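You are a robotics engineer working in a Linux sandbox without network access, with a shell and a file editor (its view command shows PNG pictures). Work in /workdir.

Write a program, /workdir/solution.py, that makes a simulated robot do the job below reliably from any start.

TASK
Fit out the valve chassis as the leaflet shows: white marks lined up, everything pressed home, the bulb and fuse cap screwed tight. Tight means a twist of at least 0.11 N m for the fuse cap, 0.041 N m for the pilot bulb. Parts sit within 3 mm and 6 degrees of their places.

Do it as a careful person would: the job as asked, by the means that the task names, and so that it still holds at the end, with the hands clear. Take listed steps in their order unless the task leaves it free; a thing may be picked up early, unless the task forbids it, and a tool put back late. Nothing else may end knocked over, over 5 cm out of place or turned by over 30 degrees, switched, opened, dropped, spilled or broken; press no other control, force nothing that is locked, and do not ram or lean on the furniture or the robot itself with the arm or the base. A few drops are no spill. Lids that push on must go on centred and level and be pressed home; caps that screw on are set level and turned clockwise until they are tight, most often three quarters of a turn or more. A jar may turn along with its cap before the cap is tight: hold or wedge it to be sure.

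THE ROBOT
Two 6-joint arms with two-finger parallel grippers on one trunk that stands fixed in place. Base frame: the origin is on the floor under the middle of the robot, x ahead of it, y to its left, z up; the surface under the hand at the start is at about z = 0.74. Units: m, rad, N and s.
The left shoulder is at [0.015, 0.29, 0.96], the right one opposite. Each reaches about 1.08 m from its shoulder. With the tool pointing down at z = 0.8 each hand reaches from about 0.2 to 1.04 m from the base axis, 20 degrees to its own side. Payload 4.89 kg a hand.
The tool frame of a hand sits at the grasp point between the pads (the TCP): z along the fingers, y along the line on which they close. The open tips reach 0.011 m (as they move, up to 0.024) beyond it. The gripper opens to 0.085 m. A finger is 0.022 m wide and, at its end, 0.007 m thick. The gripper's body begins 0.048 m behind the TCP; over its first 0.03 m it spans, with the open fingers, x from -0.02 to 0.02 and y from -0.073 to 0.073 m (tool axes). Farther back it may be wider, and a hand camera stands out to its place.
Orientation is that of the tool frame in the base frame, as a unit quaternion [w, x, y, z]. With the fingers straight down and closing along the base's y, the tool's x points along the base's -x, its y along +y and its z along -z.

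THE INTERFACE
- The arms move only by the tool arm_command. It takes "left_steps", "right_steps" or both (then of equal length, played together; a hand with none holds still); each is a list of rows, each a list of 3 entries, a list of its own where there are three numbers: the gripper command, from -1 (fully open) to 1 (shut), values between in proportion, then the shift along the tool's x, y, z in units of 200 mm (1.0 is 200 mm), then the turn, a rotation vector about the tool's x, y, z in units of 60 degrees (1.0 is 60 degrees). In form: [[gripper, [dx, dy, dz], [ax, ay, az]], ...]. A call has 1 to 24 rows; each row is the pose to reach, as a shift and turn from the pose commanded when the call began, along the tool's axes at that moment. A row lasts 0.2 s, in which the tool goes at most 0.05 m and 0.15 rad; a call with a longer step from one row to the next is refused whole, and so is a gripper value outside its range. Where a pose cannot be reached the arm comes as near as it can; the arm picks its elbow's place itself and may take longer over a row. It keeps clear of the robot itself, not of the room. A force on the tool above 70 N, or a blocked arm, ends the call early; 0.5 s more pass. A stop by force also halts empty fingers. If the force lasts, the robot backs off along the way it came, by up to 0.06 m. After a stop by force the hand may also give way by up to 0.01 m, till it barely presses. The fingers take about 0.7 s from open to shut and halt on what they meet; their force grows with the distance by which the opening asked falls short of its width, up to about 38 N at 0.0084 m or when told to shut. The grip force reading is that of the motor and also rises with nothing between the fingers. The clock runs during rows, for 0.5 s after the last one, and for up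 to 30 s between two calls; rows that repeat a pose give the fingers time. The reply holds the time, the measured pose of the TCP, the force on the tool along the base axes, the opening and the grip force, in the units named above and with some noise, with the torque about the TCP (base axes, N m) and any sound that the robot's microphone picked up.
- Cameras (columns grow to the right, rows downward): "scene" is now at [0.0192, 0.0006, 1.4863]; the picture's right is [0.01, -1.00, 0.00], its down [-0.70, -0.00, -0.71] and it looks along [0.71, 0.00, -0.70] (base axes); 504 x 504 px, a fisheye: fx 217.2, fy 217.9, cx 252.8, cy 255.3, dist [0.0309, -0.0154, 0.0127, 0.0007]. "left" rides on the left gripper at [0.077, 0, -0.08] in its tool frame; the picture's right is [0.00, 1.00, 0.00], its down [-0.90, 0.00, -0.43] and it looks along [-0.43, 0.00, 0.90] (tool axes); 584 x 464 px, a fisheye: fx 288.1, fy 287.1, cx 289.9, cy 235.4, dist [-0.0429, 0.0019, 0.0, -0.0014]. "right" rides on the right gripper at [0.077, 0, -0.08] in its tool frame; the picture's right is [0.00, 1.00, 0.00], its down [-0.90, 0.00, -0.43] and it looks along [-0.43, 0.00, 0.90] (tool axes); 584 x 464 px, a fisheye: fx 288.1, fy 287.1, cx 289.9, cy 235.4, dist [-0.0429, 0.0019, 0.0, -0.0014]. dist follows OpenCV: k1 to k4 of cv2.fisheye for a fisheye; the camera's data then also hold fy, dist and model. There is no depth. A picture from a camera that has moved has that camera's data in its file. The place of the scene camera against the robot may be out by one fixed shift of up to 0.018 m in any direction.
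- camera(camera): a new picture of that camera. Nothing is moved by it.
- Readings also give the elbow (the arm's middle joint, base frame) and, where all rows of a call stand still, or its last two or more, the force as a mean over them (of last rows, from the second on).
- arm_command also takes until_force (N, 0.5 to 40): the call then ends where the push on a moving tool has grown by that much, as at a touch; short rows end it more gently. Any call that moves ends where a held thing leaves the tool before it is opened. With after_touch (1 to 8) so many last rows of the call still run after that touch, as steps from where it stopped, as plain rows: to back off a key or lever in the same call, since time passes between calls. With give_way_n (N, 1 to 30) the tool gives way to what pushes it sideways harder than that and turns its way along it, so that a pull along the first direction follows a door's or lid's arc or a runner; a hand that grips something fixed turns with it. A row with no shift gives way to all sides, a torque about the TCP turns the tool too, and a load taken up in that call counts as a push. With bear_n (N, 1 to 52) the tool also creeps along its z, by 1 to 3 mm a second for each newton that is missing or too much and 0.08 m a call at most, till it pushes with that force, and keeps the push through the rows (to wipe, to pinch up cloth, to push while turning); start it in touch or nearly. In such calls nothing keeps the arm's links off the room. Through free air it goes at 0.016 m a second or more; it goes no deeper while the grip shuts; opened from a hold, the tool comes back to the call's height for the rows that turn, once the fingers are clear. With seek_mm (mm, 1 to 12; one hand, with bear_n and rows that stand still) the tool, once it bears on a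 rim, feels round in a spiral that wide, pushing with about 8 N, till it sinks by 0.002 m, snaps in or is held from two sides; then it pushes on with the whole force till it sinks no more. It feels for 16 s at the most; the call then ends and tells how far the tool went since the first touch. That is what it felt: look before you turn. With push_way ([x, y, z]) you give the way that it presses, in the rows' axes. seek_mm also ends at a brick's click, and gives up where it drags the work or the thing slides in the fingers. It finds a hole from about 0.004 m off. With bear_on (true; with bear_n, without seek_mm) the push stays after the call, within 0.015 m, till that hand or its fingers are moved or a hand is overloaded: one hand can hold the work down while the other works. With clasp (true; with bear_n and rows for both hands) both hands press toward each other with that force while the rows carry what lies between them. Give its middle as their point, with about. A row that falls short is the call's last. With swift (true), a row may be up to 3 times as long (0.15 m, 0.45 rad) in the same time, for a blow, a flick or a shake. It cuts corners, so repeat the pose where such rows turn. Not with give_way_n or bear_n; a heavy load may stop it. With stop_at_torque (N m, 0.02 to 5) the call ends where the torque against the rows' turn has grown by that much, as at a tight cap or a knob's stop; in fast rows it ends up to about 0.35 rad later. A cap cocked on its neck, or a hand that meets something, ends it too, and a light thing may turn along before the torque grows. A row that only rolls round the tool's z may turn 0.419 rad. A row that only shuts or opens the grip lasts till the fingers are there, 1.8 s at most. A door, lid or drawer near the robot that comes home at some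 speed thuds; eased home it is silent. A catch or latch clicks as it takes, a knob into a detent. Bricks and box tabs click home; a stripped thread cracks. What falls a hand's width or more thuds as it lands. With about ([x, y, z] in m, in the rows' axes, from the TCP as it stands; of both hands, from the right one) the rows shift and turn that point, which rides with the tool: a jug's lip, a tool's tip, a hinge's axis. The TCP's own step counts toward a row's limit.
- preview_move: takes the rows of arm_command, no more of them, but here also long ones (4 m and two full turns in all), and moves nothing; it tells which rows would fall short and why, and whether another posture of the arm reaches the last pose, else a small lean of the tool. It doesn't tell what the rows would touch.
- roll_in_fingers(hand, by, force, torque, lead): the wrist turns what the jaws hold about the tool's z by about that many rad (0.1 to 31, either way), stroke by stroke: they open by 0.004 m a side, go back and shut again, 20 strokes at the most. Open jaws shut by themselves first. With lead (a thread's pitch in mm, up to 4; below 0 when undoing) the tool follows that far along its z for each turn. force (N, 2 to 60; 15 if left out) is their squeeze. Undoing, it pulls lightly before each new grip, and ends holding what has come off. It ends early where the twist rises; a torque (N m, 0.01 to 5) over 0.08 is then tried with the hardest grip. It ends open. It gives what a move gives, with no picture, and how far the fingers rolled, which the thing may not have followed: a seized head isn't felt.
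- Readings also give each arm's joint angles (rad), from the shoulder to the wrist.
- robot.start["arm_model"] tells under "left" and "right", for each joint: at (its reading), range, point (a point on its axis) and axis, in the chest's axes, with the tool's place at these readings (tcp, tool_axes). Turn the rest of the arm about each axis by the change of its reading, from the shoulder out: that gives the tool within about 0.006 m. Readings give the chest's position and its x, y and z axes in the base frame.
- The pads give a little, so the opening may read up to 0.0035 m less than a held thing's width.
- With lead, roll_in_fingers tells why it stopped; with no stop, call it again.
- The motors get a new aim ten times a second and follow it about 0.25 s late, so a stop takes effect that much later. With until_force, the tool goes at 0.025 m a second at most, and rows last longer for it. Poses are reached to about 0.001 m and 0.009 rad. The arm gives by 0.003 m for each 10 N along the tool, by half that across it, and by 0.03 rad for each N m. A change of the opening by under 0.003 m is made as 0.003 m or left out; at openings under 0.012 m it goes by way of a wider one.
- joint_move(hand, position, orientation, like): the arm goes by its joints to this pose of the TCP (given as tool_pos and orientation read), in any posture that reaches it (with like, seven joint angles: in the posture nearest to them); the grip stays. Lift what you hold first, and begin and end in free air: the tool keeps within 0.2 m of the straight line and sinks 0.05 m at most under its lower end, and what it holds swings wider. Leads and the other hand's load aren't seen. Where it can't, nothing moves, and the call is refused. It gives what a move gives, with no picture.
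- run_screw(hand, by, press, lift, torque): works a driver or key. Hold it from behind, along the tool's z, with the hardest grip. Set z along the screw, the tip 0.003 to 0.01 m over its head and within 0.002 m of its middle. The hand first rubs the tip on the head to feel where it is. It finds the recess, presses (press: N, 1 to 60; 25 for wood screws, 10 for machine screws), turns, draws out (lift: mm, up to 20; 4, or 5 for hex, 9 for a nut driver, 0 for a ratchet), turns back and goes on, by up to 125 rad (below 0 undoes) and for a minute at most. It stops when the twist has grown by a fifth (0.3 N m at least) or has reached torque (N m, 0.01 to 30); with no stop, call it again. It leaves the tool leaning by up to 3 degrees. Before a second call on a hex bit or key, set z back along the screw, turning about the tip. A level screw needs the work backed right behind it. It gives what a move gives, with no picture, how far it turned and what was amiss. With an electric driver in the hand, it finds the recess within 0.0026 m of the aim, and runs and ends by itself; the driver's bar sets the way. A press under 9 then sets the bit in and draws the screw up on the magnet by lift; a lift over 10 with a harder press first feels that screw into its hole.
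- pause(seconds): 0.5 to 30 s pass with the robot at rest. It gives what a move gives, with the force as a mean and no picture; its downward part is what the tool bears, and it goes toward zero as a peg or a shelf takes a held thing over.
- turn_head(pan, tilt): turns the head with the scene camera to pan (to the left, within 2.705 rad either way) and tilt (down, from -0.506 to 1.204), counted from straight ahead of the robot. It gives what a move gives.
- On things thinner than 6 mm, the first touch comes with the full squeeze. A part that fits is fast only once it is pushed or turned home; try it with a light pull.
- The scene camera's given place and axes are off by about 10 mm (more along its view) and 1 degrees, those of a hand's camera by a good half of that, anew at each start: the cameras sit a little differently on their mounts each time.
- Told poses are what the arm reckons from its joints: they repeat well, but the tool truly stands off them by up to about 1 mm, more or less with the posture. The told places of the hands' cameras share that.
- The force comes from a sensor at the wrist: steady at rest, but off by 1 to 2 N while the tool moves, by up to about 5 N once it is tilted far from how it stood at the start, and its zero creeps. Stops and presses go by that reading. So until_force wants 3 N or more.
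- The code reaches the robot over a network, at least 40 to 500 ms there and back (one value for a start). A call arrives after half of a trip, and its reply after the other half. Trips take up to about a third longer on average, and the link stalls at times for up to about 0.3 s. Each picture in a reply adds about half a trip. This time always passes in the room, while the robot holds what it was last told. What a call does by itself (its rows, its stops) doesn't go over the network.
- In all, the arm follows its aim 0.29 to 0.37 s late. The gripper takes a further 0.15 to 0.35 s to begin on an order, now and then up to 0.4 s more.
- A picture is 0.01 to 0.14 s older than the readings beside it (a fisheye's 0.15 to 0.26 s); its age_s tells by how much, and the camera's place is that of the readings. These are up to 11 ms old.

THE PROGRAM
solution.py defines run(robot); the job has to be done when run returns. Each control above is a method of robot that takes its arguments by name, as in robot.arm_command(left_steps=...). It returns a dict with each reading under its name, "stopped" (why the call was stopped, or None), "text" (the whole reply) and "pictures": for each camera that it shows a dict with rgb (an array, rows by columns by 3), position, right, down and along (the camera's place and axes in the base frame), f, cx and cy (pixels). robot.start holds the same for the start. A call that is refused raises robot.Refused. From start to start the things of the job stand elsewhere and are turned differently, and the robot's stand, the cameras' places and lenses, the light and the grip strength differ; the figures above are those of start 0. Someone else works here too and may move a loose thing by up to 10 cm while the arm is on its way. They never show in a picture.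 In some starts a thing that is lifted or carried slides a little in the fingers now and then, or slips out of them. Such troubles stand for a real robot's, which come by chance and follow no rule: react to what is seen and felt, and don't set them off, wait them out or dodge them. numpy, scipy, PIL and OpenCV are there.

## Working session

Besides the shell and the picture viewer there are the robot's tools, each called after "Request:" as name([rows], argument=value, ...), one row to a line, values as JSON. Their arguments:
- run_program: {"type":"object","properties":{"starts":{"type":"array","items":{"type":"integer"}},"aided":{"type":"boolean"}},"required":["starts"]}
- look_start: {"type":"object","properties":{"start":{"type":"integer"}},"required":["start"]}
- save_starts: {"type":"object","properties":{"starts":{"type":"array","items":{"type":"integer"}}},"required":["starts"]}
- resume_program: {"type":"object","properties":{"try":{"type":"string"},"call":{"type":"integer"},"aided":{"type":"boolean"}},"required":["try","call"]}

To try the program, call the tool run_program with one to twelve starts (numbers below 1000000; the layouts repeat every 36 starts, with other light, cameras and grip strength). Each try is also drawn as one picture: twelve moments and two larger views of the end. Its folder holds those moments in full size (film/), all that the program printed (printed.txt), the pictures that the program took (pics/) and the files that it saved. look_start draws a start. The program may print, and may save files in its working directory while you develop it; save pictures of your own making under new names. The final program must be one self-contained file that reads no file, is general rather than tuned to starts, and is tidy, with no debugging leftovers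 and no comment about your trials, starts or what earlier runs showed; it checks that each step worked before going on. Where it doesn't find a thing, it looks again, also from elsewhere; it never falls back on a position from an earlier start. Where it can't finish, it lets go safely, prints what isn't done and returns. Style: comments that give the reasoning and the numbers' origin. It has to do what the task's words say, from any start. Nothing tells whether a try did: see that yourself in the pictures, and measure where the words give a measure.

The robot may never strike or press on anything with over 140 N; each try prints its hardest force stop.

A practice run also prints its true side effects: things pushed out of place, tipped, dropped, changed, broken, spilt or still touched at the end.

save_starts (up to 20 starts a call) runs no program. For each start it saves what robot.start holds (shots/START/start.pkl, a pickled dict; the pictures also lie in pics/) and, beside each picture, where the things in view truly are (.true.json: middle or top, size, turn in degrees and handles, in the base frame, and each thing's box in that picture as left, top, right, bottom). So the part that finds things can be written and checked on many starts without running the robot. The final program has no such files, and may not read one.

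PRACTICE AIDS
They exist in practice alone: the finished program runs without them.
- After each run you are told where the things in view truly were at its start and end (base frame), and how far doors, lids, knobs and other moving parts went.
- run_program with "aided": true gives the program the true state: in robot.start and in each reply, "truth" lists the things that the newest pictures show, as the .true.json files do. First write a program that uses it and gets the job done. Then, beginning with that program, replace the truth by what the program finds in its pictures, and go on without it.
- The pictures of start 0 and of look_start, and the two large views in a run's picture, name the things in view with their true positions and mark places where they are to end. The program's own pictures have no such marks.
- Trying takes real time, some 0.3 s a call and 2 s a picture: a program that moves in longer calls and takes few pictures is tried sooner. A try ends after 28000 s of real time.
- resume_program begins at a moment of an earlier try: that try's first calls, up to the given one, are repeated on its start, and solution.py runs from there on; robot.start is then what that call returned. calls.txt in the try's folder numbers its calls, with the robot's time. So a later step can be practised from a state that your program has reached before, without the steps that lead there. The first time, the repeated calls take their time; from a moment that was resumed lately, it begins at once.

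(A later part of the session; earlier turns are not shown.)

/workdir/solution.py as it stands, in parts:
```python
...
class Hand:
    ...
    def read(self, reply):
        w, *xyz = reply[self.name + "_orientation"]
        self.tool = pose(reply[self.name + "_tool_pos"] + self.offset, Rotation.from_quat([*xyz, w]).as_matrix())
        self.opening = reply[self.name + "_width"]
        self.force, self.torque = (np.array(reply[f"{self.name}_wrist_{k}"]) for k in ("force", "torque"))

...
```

Request:
run_program(starts=[60,61,64,65,66,68,69,70,71,123], aided=false)

```text
start 60: the program ran to its end; ended at 8 s after 4 calls; force stops 0; side effects: none; picture: runs/043_start60/film.png
truly, at the start (base frame, m): valve chassis middle [0.818, -0.071, 0.787], turned 91.0 degrees; long fuse middle [0.693, -0.354, 0.76], turned -78.0 degrees; rectifier valve middle [0.604, 0.137, 0.758], turned -126.0 degrees; smoothing capacitor middle [0.883, 0.249, 0.755], turned 91.0 degrees; output valve middle [0.834, 0.391, 0.755], turned 75.0 degrees; output valve middle [0.604, 0.087, 0.755], turned -125.0 degrees; small valve middle [0.952, 0.145, 0.754], turned 168.0 degrees; small valve middle [0.618, 0.429, 0.754], turned -148.0 degrees; small valve middle [0.593, 0.339, 0.754], turned 49.0 degrees; coil module middle [0.592, 0.004, 0.756], turned -159.0 degrees; coil module middle [0.609, 0.254, 0.756], turned -83.0 degrees; screening can middle [0.693, -0.283, 0.759], turned 65.0 degrees; screening can middle [0.827, -0.526, 0.759], turned 56.0 degrees; screening can middle [0.588, -0.314, 0.759], turned 104.0 degrees; pilot bulb middle [0.543, -0.39, 0.746], turned -86.0 degrees; fuse cap middle [0.558, -0.112, 0.75], turned -65.0 degrees
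truly, at the end (base frame, m): valve chassis middle [0.818, -0.071, 0.787], turned 91.0 degrees; long fuse middle [0.693, -0.354, 0.76], turned -78.0 degrees; rectifier valve middle [0.604, 0.137, 0.758], turned -126.0 degrees; smoothing capacitor middle [0.883, 0.249, 0.755], turned 91.0 degrees; output valve middle [0.834, 0.391, 0.755], turned 75.0 degrees; output valve middle [0.604, 0.087, 0.755], turned -125.0 degrees; small valve middle [0.952, 0.145, 0.754], turned 168.0 degrees; small valve middle [0.618, 0.429, 0.754], turned -148.0 degrees; small valve middle [0.593, 0.339, 0.754], turned 49.0 degrees; coil module middle [0.592, 0.004, 0.756], turned -159.0 degrees; coil module middle [0.609, 0.254, 0.756], turned -83.0 degrees; screening can middle [0.693, -0.283, 0.759], turned 65.0 degrees; screening can middle [0.827, -0.526, 0.759], turned 56.0 degrees; screening can middle [0.588, -0.314, 0.759], turned 104.0 degrees; pilot bulb middle [0.543, -0.39, 0.746], turned -86.0 degrees; fuse cap middle [0.558, -0.112, 0.75], turned -65.0 degrees
Stopped: the left hand can't get over the chassis. Not done: rectifier, capacitor, output valve, output valve, small valve, small valve, small valve, coil, coil, can, can, can, bulb, fuse, hood, fuse cap, small knob, small knob, tuning knob.

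start 61: the program ran to its end; ended at 2142 s after 1129 calls; force stops 0; side effects: none; picture: runs/043_start61/film.png
truly, at the start (base frame, m): valve chassis middle [0.642, -0.094, 0.787], turned -172.0 degrees; long fuse middle [0.557, -0.268, 0.76], turned -90.0 degrees; rectifier valve middle [0.78, 0.268, 0.758], turned 81.0 degrees; smoothing capacitor middle [0.614, 0.072, 0.756], turned -4.0 degrees; output valve middle [0.454, 0.369, 0.755], turned -37.0 degrees; output valve middle [0.792, 0.389, 0.755], turned 158.0 degrees; small valve middle [0.495, 0.148, 0.754], turned 60.0 degrees; small valve middle [0.489, 0.078, 0.754], turned 63.0 degrees; small valve middle [0.658, 0.445, 0.754], turned -31.0 degrees; coil module middle [0.763, 0.13, 0.756], turned 138.0 degrees; coil module middle [0.479, 0.25, 0.756], turned 103.0 degrees; screening can middle [0.758, -0.253, 0.759], turned -2.0 degrees; screening can middle [0.771, -0.442, 0.759], turned 94.0 degrees; screening can middle [0.482, -0.31, 0.758], turned -129.0 degrees; pilot bulb middle [0.565, -0.476, 0.746], turned 82.0 degrees; fuse cap middle [0.493, -0.357, 0.75], turned 177.0 degrees
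truly, at the end (base frame, m): valve chassis middle [0.642, -0.094, 0.787], turned -172.0 degrees; rectifier valve middle [0.712, -0.15, 0.832], turned -172.0 degrees; smoothing capacitor middle [0.651, -0.159, 0.823], turned -173.0 degrees; output valve middle [0.59, -0.168, 0.828], turned -172.0 degrees; output valve middle [0.528, -0.177, 0.829], turned -172.0 degrees; coil module middle [0.703, -0.085, 0.819], turned -172.0 degrees; coil module middle [0.58, -0.102, 0.819], turned -172.0 degrees; screening can middle [0.519, -0.111, 0.821], turned 63.0 degrees; screening can middle [0.642, -0.094, 0.821], turned 144.0 degrees; screening can middle [0.764, -0.076, 0.821], turned 38.0 degrees; fuse cap middle [0.759, -0.01, 0.804], turned -129.0 degrees; bulb hood middle [0.7, -0.019, 0.802], turned 25.0 degrees; small knob middle [0.571, -0.037, 0.793], turned 176.0 degrees; small knob middle [0.632, -0.028, 0.793], turned -36.0 degrees; tuning knob middle [0.51, -0.046, 0.793], turned 17.0 degrees; fittings holder middle [0.623, -0.33, 0.748], turned -90.0 degrees
small knob: from close by, the small knob lies otherwise than it seemed to
small knob: from close by, the small knob lies otherwise than it seemed to

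start 64: the program ran to its end; ended at 3518 s after 1481 calls; force stops 0; side effects: none; picture: runs/043_start64/film.png
truly, at the start (base frame, m): valve chassis middle [0.833, 0.08, 0.787], turned -90.0 degrees; long fuse middle [0.758, -0.181, 0.76], turned -91.0 degrees; rectifier valve middle [0.796, 0.266, 0.785], turned -33.0 degrees; smoothing capacitor middle [0.947, 0.281, 0.756], turned -46.0 degrees; output valve middle [0.948, 0.355, 0.755], turned 152.0 degrees; output valve middle [0.977, 0.123, 0.755], turned 147.0 degrees; small valve middle [1.081, 0.369, 0.754], turned 10.0 degrees; small valve middle [0.674, 0.308, 0.754], turned -144.0 degrees; small valve middle [0.657, 0.076, 0.754], turned -108.0 degrees; coil module middle [0.695, 0.201, 0.756], turned 100.0 degrees; coil module middle [0.653, 0.412, 0.756], turned -124.0 degrees; screening can middle [0.888, -0.245, 0.775], turned -36.0 degrees; screening can middle [0.963, -0.171, 0.759], turned 138.0 degrees; screening can middle [0.89, -0.346, 0.775], turned -120.0 degrees; pilot bulb middle [0.799, -0.391, 0.746], turned 87.0 degrees; fuse cap middle [0.681, -0.309, 0.75], turned 170.0 degrees
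truly, at the end (base frame, m): valve chassis middle [0.833, 0.08, 0.787], turned -90.0 degrees; rectifier valve middle [0.899, 0.142, 0.833], turned -90.0 degrees; smoothing capacitor middle [0.899, 0.08, 0.823], turned -89.0 degrees; output valve middle [0.899, 0.018, 0.828], turned -90.0 degrees; output valve middle [0.899, -0.044, 0.828], turned -90.0 degrees; coil module middle [0.833, 0.142, 0.819], turned -90.0 degrees; coil module middle [0.833, 0.018, 0.819], turned -90.0 degrees; screening can middle [0.833, 0.204, 0.821], turned 80.0 degrees; screening can middle [0.833, -0.044, 0.821], turned -148.0 degrees; screening can middle [0.833, 0.08, 0.821], turned 110.0 degrees; fuse cap middle [0.767, 0.208, 0.804], turned 25.0 degrees; bulb hood middle [0.767, 0.148, 0.802], turned 32.0 degrees; small knob middle [0.767, 0.08, 0.793], turned -64.0 degrees; small knob middle [0.767, 0.018, 0.793], turned -49.0 degrees; tuning knob middle [0.767, -0.044, 0.793], turned -105.0 degrees; valve holder middle [0.823, 0.39, 0.75], turned -90.0 degrees
rectifier: the rectifier has moved in the jaws
capacitor: the capacitor has moved in the jaws
output valve: the output valve has moved in the jaws
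output valve: no output valve was known to lie where a hand can take it
output valve: no output valve was known to lie where a hand can take it
output valve: the output valve can't be taken as it lies
output valve: no output valve was known to lie where a hand can take it
output valve: a output valve had to be shifted first
fuse cap: no grasp of the fuse cap will do to put it in
fuse cap: the fuse cap left the left hand

start 65: the program ran to its end; ended at 2503 s after 1290 calls; force stops 0; side effects: none; picture: runs/043_start65/film.png
truly, at the start (base frame, m): valve chassis middle [0.834, -0.035, 0.787], turned -178.0 degrees; long fuse middle [0.757, -0.218, 0.76], turned -90.0 degrees; rectifier valve middle [1.05, 0.443, 0.758], turned 157.0 degrees; smoothing capacitor middle [0.938, 0.162, 0.756], turned -136.0 degrees; output valve middle [0.785, 0.139, 0.755], turned 128.0 degrees; output valve middle [0.67, 0.476, 0.755], turned -114.0 degrees; small valve middle [0.969, 0.35, 0.754], turned -24.0 degrees; small valve middle [0.85, 0.493, 0.754], turned 66.0 degrees; small valve middle [0.662, 0.211, 0.754], turned -85.0 degrees; coil module middle [0.665, 0.288, 0.756], turned 24.0 degrees; coil module middle [0.669, 0.143, 0.756], turned 70.0 degrees; screening can middle [0.904, -0.352, 0.775], turned -3.0 degrees; screening can middle [0.833, -0.239, 0.775], turned -125.0 degrees; screening can middle [0.673, -0.378, 0.759], turned 114.0 degrees; pilot bulb middle [0.912, -0.169, 0.746], turned -172.0 degrees; fuse cap middle [0.816, -0.404, 0.75], turned 48.0 degrees
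truly, at the end (base frame, m): valve chassis middle [0.834, -0.035, 0.787], turned -178.0 degrees; rectifier valve middle [0.898, -0.098, 0.832], turned -179.0 degrees; smoothing capacitor middle [0.836, -0.101, 0.823], turned -179.0 degrees; output valve middle [0.712, -0.104, 0.828], turned -177.0 degrees; output valve middle [0.774, -0.103, 0.828], turned -179.0 degrees; coil module middle [0.896, -0.033, 0.82], turned -178.0 degrees; coil module middle [0.772, -0.037, 0.819], turned -178.0 degrees; screening can middle [0.834, -0.035, 0.821], turned 91.0 degrees; screening can middle [0.71, -0.039, 0.821], turned 63.0 degrees; screening can middle [0.958, -0.031, 0.821], turned -118.0 degrees; small knob middle [0.832, 0.031, 0.793], turned -71.0 degrees; small knob middle [0.77, 0.029, 0.793], turned 32.0 degrees; tuning knob middle [0.708, 0.027, 0.793], turned -63.0 degrees
can: the can isn't where it was seen
bulb: a bulb had to be shifted first
fuse cap: a fuse cap had to be shifted first
small knob: a small knob had to be shifted first

start 66: the program ran to its end; ended at 2233 s after 1180 calls; force stops 0; side effects: none; picture: runs/043_start66/film.png
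truly, at the start (base frame, m): valve chassis middle [0.733, 0.03, 0.787], turned -90.0 degrees; long fuse middle [0.64, -0.206, 0.76], turned -89.0 degrees; rectifier valve middle [0.854, 0.426, 0.758], turned 36.0 degrees; smoothing capacitor middle [0.563, 0.07, 0.756], turned -106.0 degrees; output valve middle [0.564, 0.247, 0.755], turned -43.0 degrees; output valve middle [0.893, 0.299, 0.755], turned 110.0 degrees; small valve middle [0.945, 0.428, 0.754], turned -116.0 degrees; small valve middle [0.642, 0.224, 0.754], turned -99.0 degrees; small valve middle [0.626, 0.5, 0.754], turned -83.0 degrees; coil module middle [0.889, 0.151, 0.756], turned -24.0 degrees; coil module middle [0.567, 0.388, 0.756], turned -31.0 degrees; screening can middle [0.623, -0.308, 0.775], turned -135.0 degrees; screening can middle [0.692, -0.427, 0.759], turned -16.0 degrees; screening can middle [0.85, -0.401, 0.759], turned 76.0 degrees; pilot bulb middle [0.831, -0.179, 0.746], turned 26.0 degrees; fuse cap middle [0.585, -0.388, 0.75], turned 24.0 degrees
truly, at the end (base frame, m): valve chassis middle [0.733, 0.03, 0.787], turned -90.0 degrees; rectifier valve middle [0.799, 0.092, 0.832], turned -90.0 degrees; smoothing capacitor middle [0.799, 0.03, 0.823], turned -91.0 degrees; output valve middle [0.799, -0.032, 0.829], turned -90.0 degrees; output valve middle [0.799, -0.094, 0.829], turned -90.0 degrees; coil module middle [0.733, -0.032, 0.819], turned -90.0 degrees; coil module middle [0.733, 0.092, 0.819], turned -89.0 degrees; screening can middle [0.733, 0.154, 0.821], turned 30.0 degrees; screening can middle [0.733, 0.03, 0.821], turned 165.0 degrees; screening can middle [0.733, -0.094, 0.821], turned 45.0 degrees; fuse cap middle [0.667, 0.158, 0.804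], turned 18.0 degrees; bulb hood middle [0.667, 0.098, 0.802], turned 116.0 degrees; small knob middle [0.667, -0.032, 0.793], turned -149.0 degrees; small knob middle [0.667, 0.03, 0.793], turned -76.0 degrees; tuning knob middle [0.667, -0.094, 0.793], turned -139.0 degrees; valve holder middle [0.723, 0.34, 0.75], turned -90.0 degrees
output valve: the output valve has moved in the jaws

start 68: the program ran to its end; ended at 2395 s after 1109 calls; force stops 0; side effects: none; picture: runs/043_start68/film.png
truly, at the start (base frame, m): valve chassis middle [0.632, 0.007, 0.787], turned 94.0 degrees; long fuse middle [0.557, -0.218, 0.76], turned -90.0 degrees; rectifier valve middle [0.479, 0.382, 0.758], turned -97.0 degrees; smoothing capacitor middle [0.479, 0.125, 0.756], turned 105.0 degrees; output valve middle [0.846, 0.454, 0.755], turned 90.0 degrees; output valve middle [0.765, 0.247, 0.755], turned -22.0 degrees; small valve middle [0.777, 0.383, 0.754], turned 143.0 degrees; small valve middle [0.565, 0.22, 0.754], turned 66.0 degrees; small valve middle [0.595, 0.488, 0.754], turned 7.0 degrees; coil module middle [0.474, 0.288, 0.756], turned 22.0 degrees; coil module middle [0.47, 0.189, 0.756], turned -27.0 degrees; screening can middle [0.567, -0.32, 0.775], turned -152.0 degrees; screening can middle [0.499, -0.242, 0.759], turned -90.0 degrees; screening can middle [0.642, -0.327, 0.775], turned 146.0 degrees; pilot bulb middle [0.619, -0.466, 0.746], turned -44.0 degrees; fuse cap middle [0.785, -0.309, 0.75], turned 166.0 degrees
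truly, at the end (base frame, m): valve chassis middle [0.632, 0.007, 0.787], turned 94.0 degrees; long fuse middle [0.706, -0.116, 0.796], turned -86.0 degrees; rectifier valve middle [0.57, -0.059, 0.832], turned 92.0 degrees; smoothing capacitor middle [0.566, 0.003, 0.823], turned 94.0 degrees; output valve middle [0.562, 0.064, 0.829], turned 93.0 degrees; output valve middle [0.558, 0.126, 0.828], turned 94.0 degrees; coil module middle [0.628, 0.069, 0.819], turned 93.0 degrees; coil module middle [0.636, -0.055, 0.819], turned 94.0 degrees; screening can middle [0.632, 0.007, 0.821], turned 79.0 degrees; screening can middle [0.624, 0.131, 0.821], turned 79.0 degrees; screening can middle [0.64, -0.117, 0.821], turned -26.0 degrees; fuse cap middle [0.706, -0.116, 0.804], turned 52.0 degrees; bulb hood middle [0.702, -0.057, 0.802], turned -12.0 degrees; small knob middle [0.694, 0.073, 0.793], turned -24.0 degrees; small knob middle [0.698, 0.011, 0.793], turned 3.0 degrees; valve holder middle [0.623, 0.34, 0.75], turned -90.0 degrees
hood: from close by, the hood lies otherwise than it seemed to

start 69: the program ran to its end; ended at 2258 s after 1122 calls; force stops 0; side effects: none; picture: runs/043_start69/film.png
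truly, at the start (base frame, m): valve chassis middle [0.663, -0.087, 0.787], turned 20.0 degrees; long fuse middle [0.607, -0.368, 0.76], turned -90.0 degrees; rectifier valve middle [0.524, 0.301, 0.758], turned 121.0 degrees; smoothing capacitor middle [0.673, 0.128, 0.788], turned -150.0 degrees; output valve middle [0.525, 0.119, 0.755], turned -38.0 degrees; output valve middle [0.838, 0.342, 0.755], turned -106.0 degrees; small valve middle [0.672, 0.363, 0.754], turned 21.0 degrees; small valve middle [0.516, 0.226, 0.754], turned 47.0 degrees; small valve middle [0.61, 0.251, 0.784], turned 170.0 degrees; coil module middle [0.931, 0.212, 0.756], turned 94.0 degrees; coil module middle [0.841, 0.125, 0.756], turned 54.0 degrees; screening can middle [0.742, -0.457, 0.775], turned 85.0 degrees; screening can middle [0.71, -0.274, 0.759], turned 18.0 degrees; screening can middle [0.803, -0.52, 0.759], turned -135.0 degrees; pilot bulb middle [0.705, -0.575, 0.746], turned 145.0 degrees; fuse cap middle [0.808, -0.463, 0.75], turned -41.0 degrees
truly, at the end (base frame, m): valve chassis middle [0.663, -0.086, 0.787], turned 20.0 degrees; rectifier valve middle [0.583, -0.045, 0.833], turned 20.0 degrees; smoothing capacitor middle [0.641, -0.024, 0.823], turned 18.0 degrees; output valve middle [0.758, 0.017, 0.828], turned 19.0 degrees; output valve middle [0.7, -0.004, 0.828], turned 19.0 degrees; coil module middle [0.604, -0.107, 0.82], turned 19.0 degrees; coil module middle [0.721, -0.066, 0.82], turned 19.0 degrees; screening can middle [0.663, -0.086, 0.821], turned 139.0 degrees; screening can middle [0.546, -0.128, 0.821], turned -170.0 degrees; screening can middle [0.78, -0.045, 0.821], turned 156.0 degrees; fuse cap middle [0.565, -0.191,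 0.804], turned -33.0 degrees; bulb hood middle [0.621, -0.171, 0.802], turned 138.0 degrees; small knob middle [0.685, -0.149, 0.793], turned -10.0 degrees; small knob middle [0.744, -0.128, 0.793], turned -167.0 degrees; tuning knob middle [0.802, -0.107, 0.793], turned -57.0 degrees; fittings holder middle [0.673, -0.43, 0.748], turned -90.0 degrees
small valve: from close by, the small valve lies otherwise than it seemed to

start 70: the program ran to its end; ended at 2345 s after 1109 calls; force stops 0; side effects: none; picture: runs/043_start70/film.png
truly, at the start (base frame, m): valve chassis middle [0.633, -0.07, 0.787], turned -90.0 degrees; long fuse middle [0.607, -0.292, 0.76], turned -103.0 degrees; rectifier valve middle [0.823, 0.318, 0.758], turned 29.0 degrees; smoothing capacitor middle [0.448, -0.076, 0.756], turned -10.0 degrees; output valve middle [0.615, 0.39, 0.755], turned 6.0 degrees; output valve middle [0.739, 0.213, 0.755], turned 165.0 degrees; small valve middle [0.449, 0.217, 0.754], turned -128.0 degrees; small valve middle [0.487, 0.379, 0.754], turned 59.0 degrees; small valve middle [0.793, 0.102, 0.754], turned 152.0 degrees; coil module middle [0.623, 0.24, 0.784], turned -90.0 degrees; coil module middle [0.489, 0.031, 0.756], turned -108.0 degrees; screening can middle [0.65, -0.506, 0.759], turned 62.0 degrees; screening can middle [0.728, -0.41, 0.775], turned -46.0 degrees; screening can middle [0.804, -0.389, 0.759], turned 136.0 degrees; pilot bulb middle [0.771, -0.111, 0.746], turned 21.0 degrees; fuse cap middle [0.639, -0.425, 0.766], turned 59.0 degrees
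truly, at the end (base frame, m): valve chassis middle [0.633, -0.07, 0.787], turned -90.0 degrees; long fuse middle [0.566, 0.058, 0.796], turned -75.0 degrees; rectifier valve middle [0.698, -0.008, 0.832], turned -90.0 degrees; smoothing capacitor middle [0.699, -0.07, 0.823], turned -90.0 degrees; output valve middle [0.699, -0.132, 0.828], turned -90.0 degrees; output valve middle [0.699, -0.194, 0.828], turned -90.0 degrees; coil module middle [0.633, -0.008, 0.819], turned -89.0 degrees; coil module middle [0.633, -0.132, 0.819], turned -90.0 degrees; screening can middle [0.633, -0.07, 0.821], turned -14.0 degrees; screening can middle [0.632, 0.054, 0.821], turned 121.0 degrees; screening can middle [0.633, -0.194, 0.821], turned 29.0 degrees; pilot bulb middle [0.566, -0.002, 0.801], turned -133.0 degrees; fuse cap middle [0.566, 0.058, 0.804], turned 20.0 degrees; bulb hood middle [0.566, -0.002, 0.802], turned -168.0 degrees; small knob middle [0.567, -0.132, 0.793], turned 23.0 degrees; small knob middle [0.567, -0.07, 0.793], turned 12.0 degrees

start 71: the program ran to its end; ended at 2505 s after 1196 calls; force stops 0; side effects: none; picture: runs/043_start71/film.png
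truly, at the start (base frame, m): valve chassis middle [0.683, -0.12, 0.787], turned -90.0 degrees; long fuse middle [0.607, -0.368, 0.76], turned -90.0 degrees; rectifier valve middle [0.828, 0.346, 0.758], turned 75.0 degrees; smoothing capacitor middle [0.826, 0.154, 0.756], turned 57.0 degrees; output valve middle [0.826, 0.081, 0.755], turned -95.0 degrees; output valve middle [0.893, 0.17, 0.755], turned 15.0 degrees; small valve middle [0.657, 0.362, 0.754], turned 41.0 degrees; small valve middle [0.828, -0.189, 0.754], turned -70.0 degrees; small valve middle [0.524, -0.093, 0.754], turned 112.0 degrees; coil module middle [0.525, 0.307, 0.756], turned -30.0 degrees; coil module middle [0.53, 0.122, 0.756], turned -130.0 degrees; screening can middle [0.817, -0.453, 0.759], turned 144.0 degrees; screening can middle [0.595, -0.571, 0.759], turned -126.0 degrees; screening can middle [0.73, -0.406, 0.775], turned -1.0 degrees; pilot bulb middle [0.497, -0.304, 0.746], turned -139.0 degrees; fuse cap middle [0.548, -0.378, 0.75], turned -87.0 degrees
truly, at the end (base frame, m): valve chassis middle [0.683, -0.12, 0.787], turned -90.0 degrees; long fuse middle [0.616, 0.008, 0.796], turned -45.0 degrees; rectifier valve middle [0.749, -0.058, 0.833], turned -90.0 degrees; smoothing capacitor middle [0.749, -0.12, 0.823], turned -89.0 degrees; output valve middle [0.749, -0.182, 0.829], turned -90.0 degrees; output valve middle [0.749, -0.244, 0.828], turned -91.0 degrees; coil module middle [0.683, -0.182, 0.819], turned -90.0 degrees; coil module middle [0.683, -0.058, 0.819], turned -90.0 degrees; screening can middle [0.683, -0.244, 0.821], turned -173.0 degrees; screening can middle [0.683, -0.12, 0.821], turned -153.0 degrees; screening can middle [0.683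, 0.004, 0.821], turned 179.0 degrees; pilot bulb middle [0.617, -0.052, 0.801], turned 91.0 degrees; fuse cap middle [0.617, 0.008, 0.804], turned -98.0 degrees; bulb hood middle [0.617, -0.052, 0.802], turned 45.0 degrees; small knob middle [0.617, -0.182, 0.793], turned -90.0 degrees; small knob middle [0.617, -0.12, 0.793], turned 110.0 degrees
small valve: the small valve has moved in the jaws
coil: the coil left the left hand

start 123: the program ran to its end; ended at 2571 s after 1134 calls; force stops 0; side effects: none; picture: runs/043_start123/film.png
truly, at the start (base frame, m): valve chassis middle [0.733, -0.07, 0.787], turned -90.0 degrees; long fuse middle [0.657, -0.318, 0.76], turned -90.0 degrees; rectifier valve middle [0.593, 0.109, 0.758], turned -80.0 degrees; smoothing capacitor middle [0.584, 0.305, 0.756], turned -83.0 degrees; output valve middle [0.731, 0.418, 0.755], turned -2.0 degrees; output valve middle [0.881, -0.116, 0.755], turned -38.0 degrees; small valve middle [0.902, 0.34, 0.754], turned -125.0 degrees; small valve middle [0.642, 0.388, 0.754], turned 118.0 degrees; small valve middle [0.587, 0.205, 0.754], turned -179.0 degrees; coil module middle [0.569, -0.039, 0.756], turned -78.0 degrees; coil module middle [0.87, 0.136, 0.756], turned -41.0 degrees; screening can middle [0.876, -0.318, 0.759], turned -76.0 degrees; screening can middle [0.741, -0.523, 0.759], turned 23.0 degrees; screening can middle [0.597, -0.422, 0.767], turned -133.0 degrees; pilot bulb middle [0.589, -0.231, 0.746], turned 50.0 degrees; fuse cap middle [0.558, -0.372, 0.75], turned 131.0 degrees
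truly, at the end (base frame, m): valve chassis middle [0.733, -0.07, 0.787], turned -90.0 degrees; long fuse middle [0.666, 0.057, 0.796], turned -15.0 degrees; rectifier valve middle [0.799, -0.008, 0.833], turned -90.0 degrees; smoothing capacitor middle [0.799, -0.07, 0.823], turned -90.0 degrees; output valve middle [0.799, -0.132, 0.828], turned -89.0 degrees; output valve middle [0.799, -0.194, 0.828], turned -89.0 degrees; coil module middle [0.733, -0.008, 0.819], turned -90.0 degrees; coil module middle [0.733, -0.132, 0.819], turned -90.0 degrees; screening can middle [0.733, -0.194, 0.821], turned 93.0 degrees; screening can middle [0.732, 0.054, 0.821], turned -92.0 degrees; screening can middle [0.733, -0.07, 0.821], turned 121.0 degrees; pilot bulb middle [0.667, -0.002, 0.801], turned -102.0 degrees; fuse cap middle [0.666, 0.058, 0.804], turned 119.0 degrees; bulb hood middle [0.667, -0.002, 0.802], turned 67.0 degrees; small knob middle [0.667, -0.132, 0.793], turned -117.0 degrees; small knob middle [0.667, -0.07, 0.793], turned -160.0 degrees
output valve: the output valve has moved in the jaws
small valve: the small valve has moved in the jaws
can: from close by, the can lies otherwise than it seemed to
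hood: the left hand met something on its way to the hood
```

```bash
cd /workdir; ls runs/043_start60 runs/043_start60/pics runs/043_start65/film; sed -n 1,6p runs/043_start60/calls.txt | cut -c1-200
```

```text
runs/043_start60:
calls.txt
film
film.png
pics
printed.txt
solution.py

runs/043_start60/pics:
000_left.json
000_left.png
000_right.json
000_right.png
000_scene.json
000_scene.png
002_left.json
002_left.png
003_right.json
003_right.png

runs/043_start65/film:
00_0s.png
01_55s.png
02_143s.png
03_226s.png
04_365s.png
05_562s.png
06_910s.png
07_1123s.png
08_1386s.png
09_1714s.png
10_2111s.png
11_2503s.png
1 2.0 s arm_command
2 2.0 s camera
3 2.1 s camera
4 7.7 s arm_command
```

View /workdir/runs/043_start65/film.png

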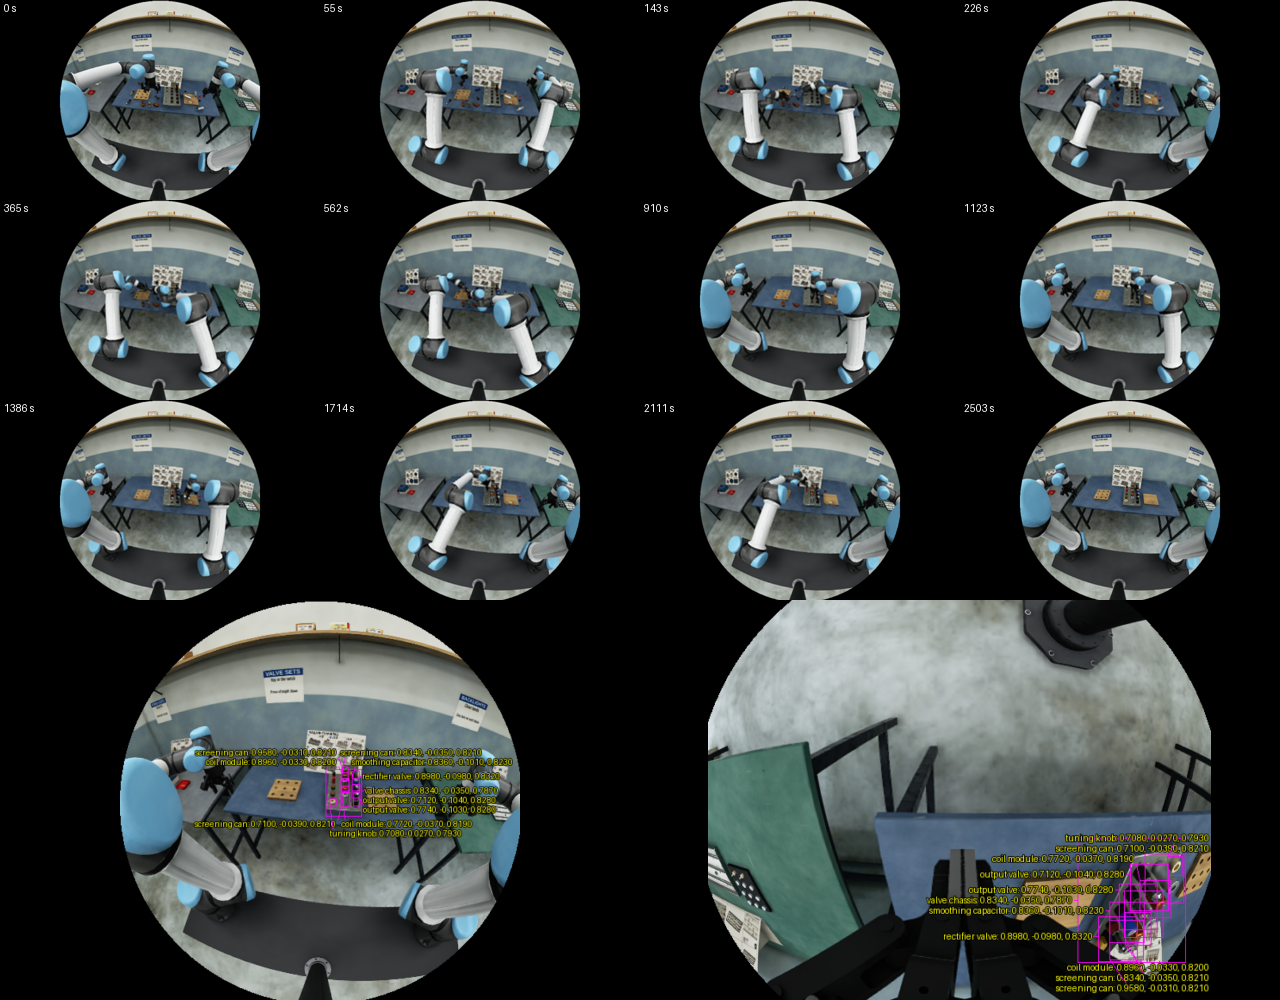

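```bash
cd /workdir && cmp solution.py tmp/solution_043.py && echo identical && python3 -c "import ast;ast.parse(open('solution.py').read());print('parses')" && wc -l solution.py && tail -n 8 runs/043_start60/printed.txt
```

```text
identical
parses
2801 solution.py
Stopped: the left hand can't get over the chassis. Not done: rectifier, capacitor, output valve, output valve, small valve, small valve, small valve, coil, coil, can, can, can, bulb, fuse, hood, fuse cap, small knob, small knob, tuning knob.
```

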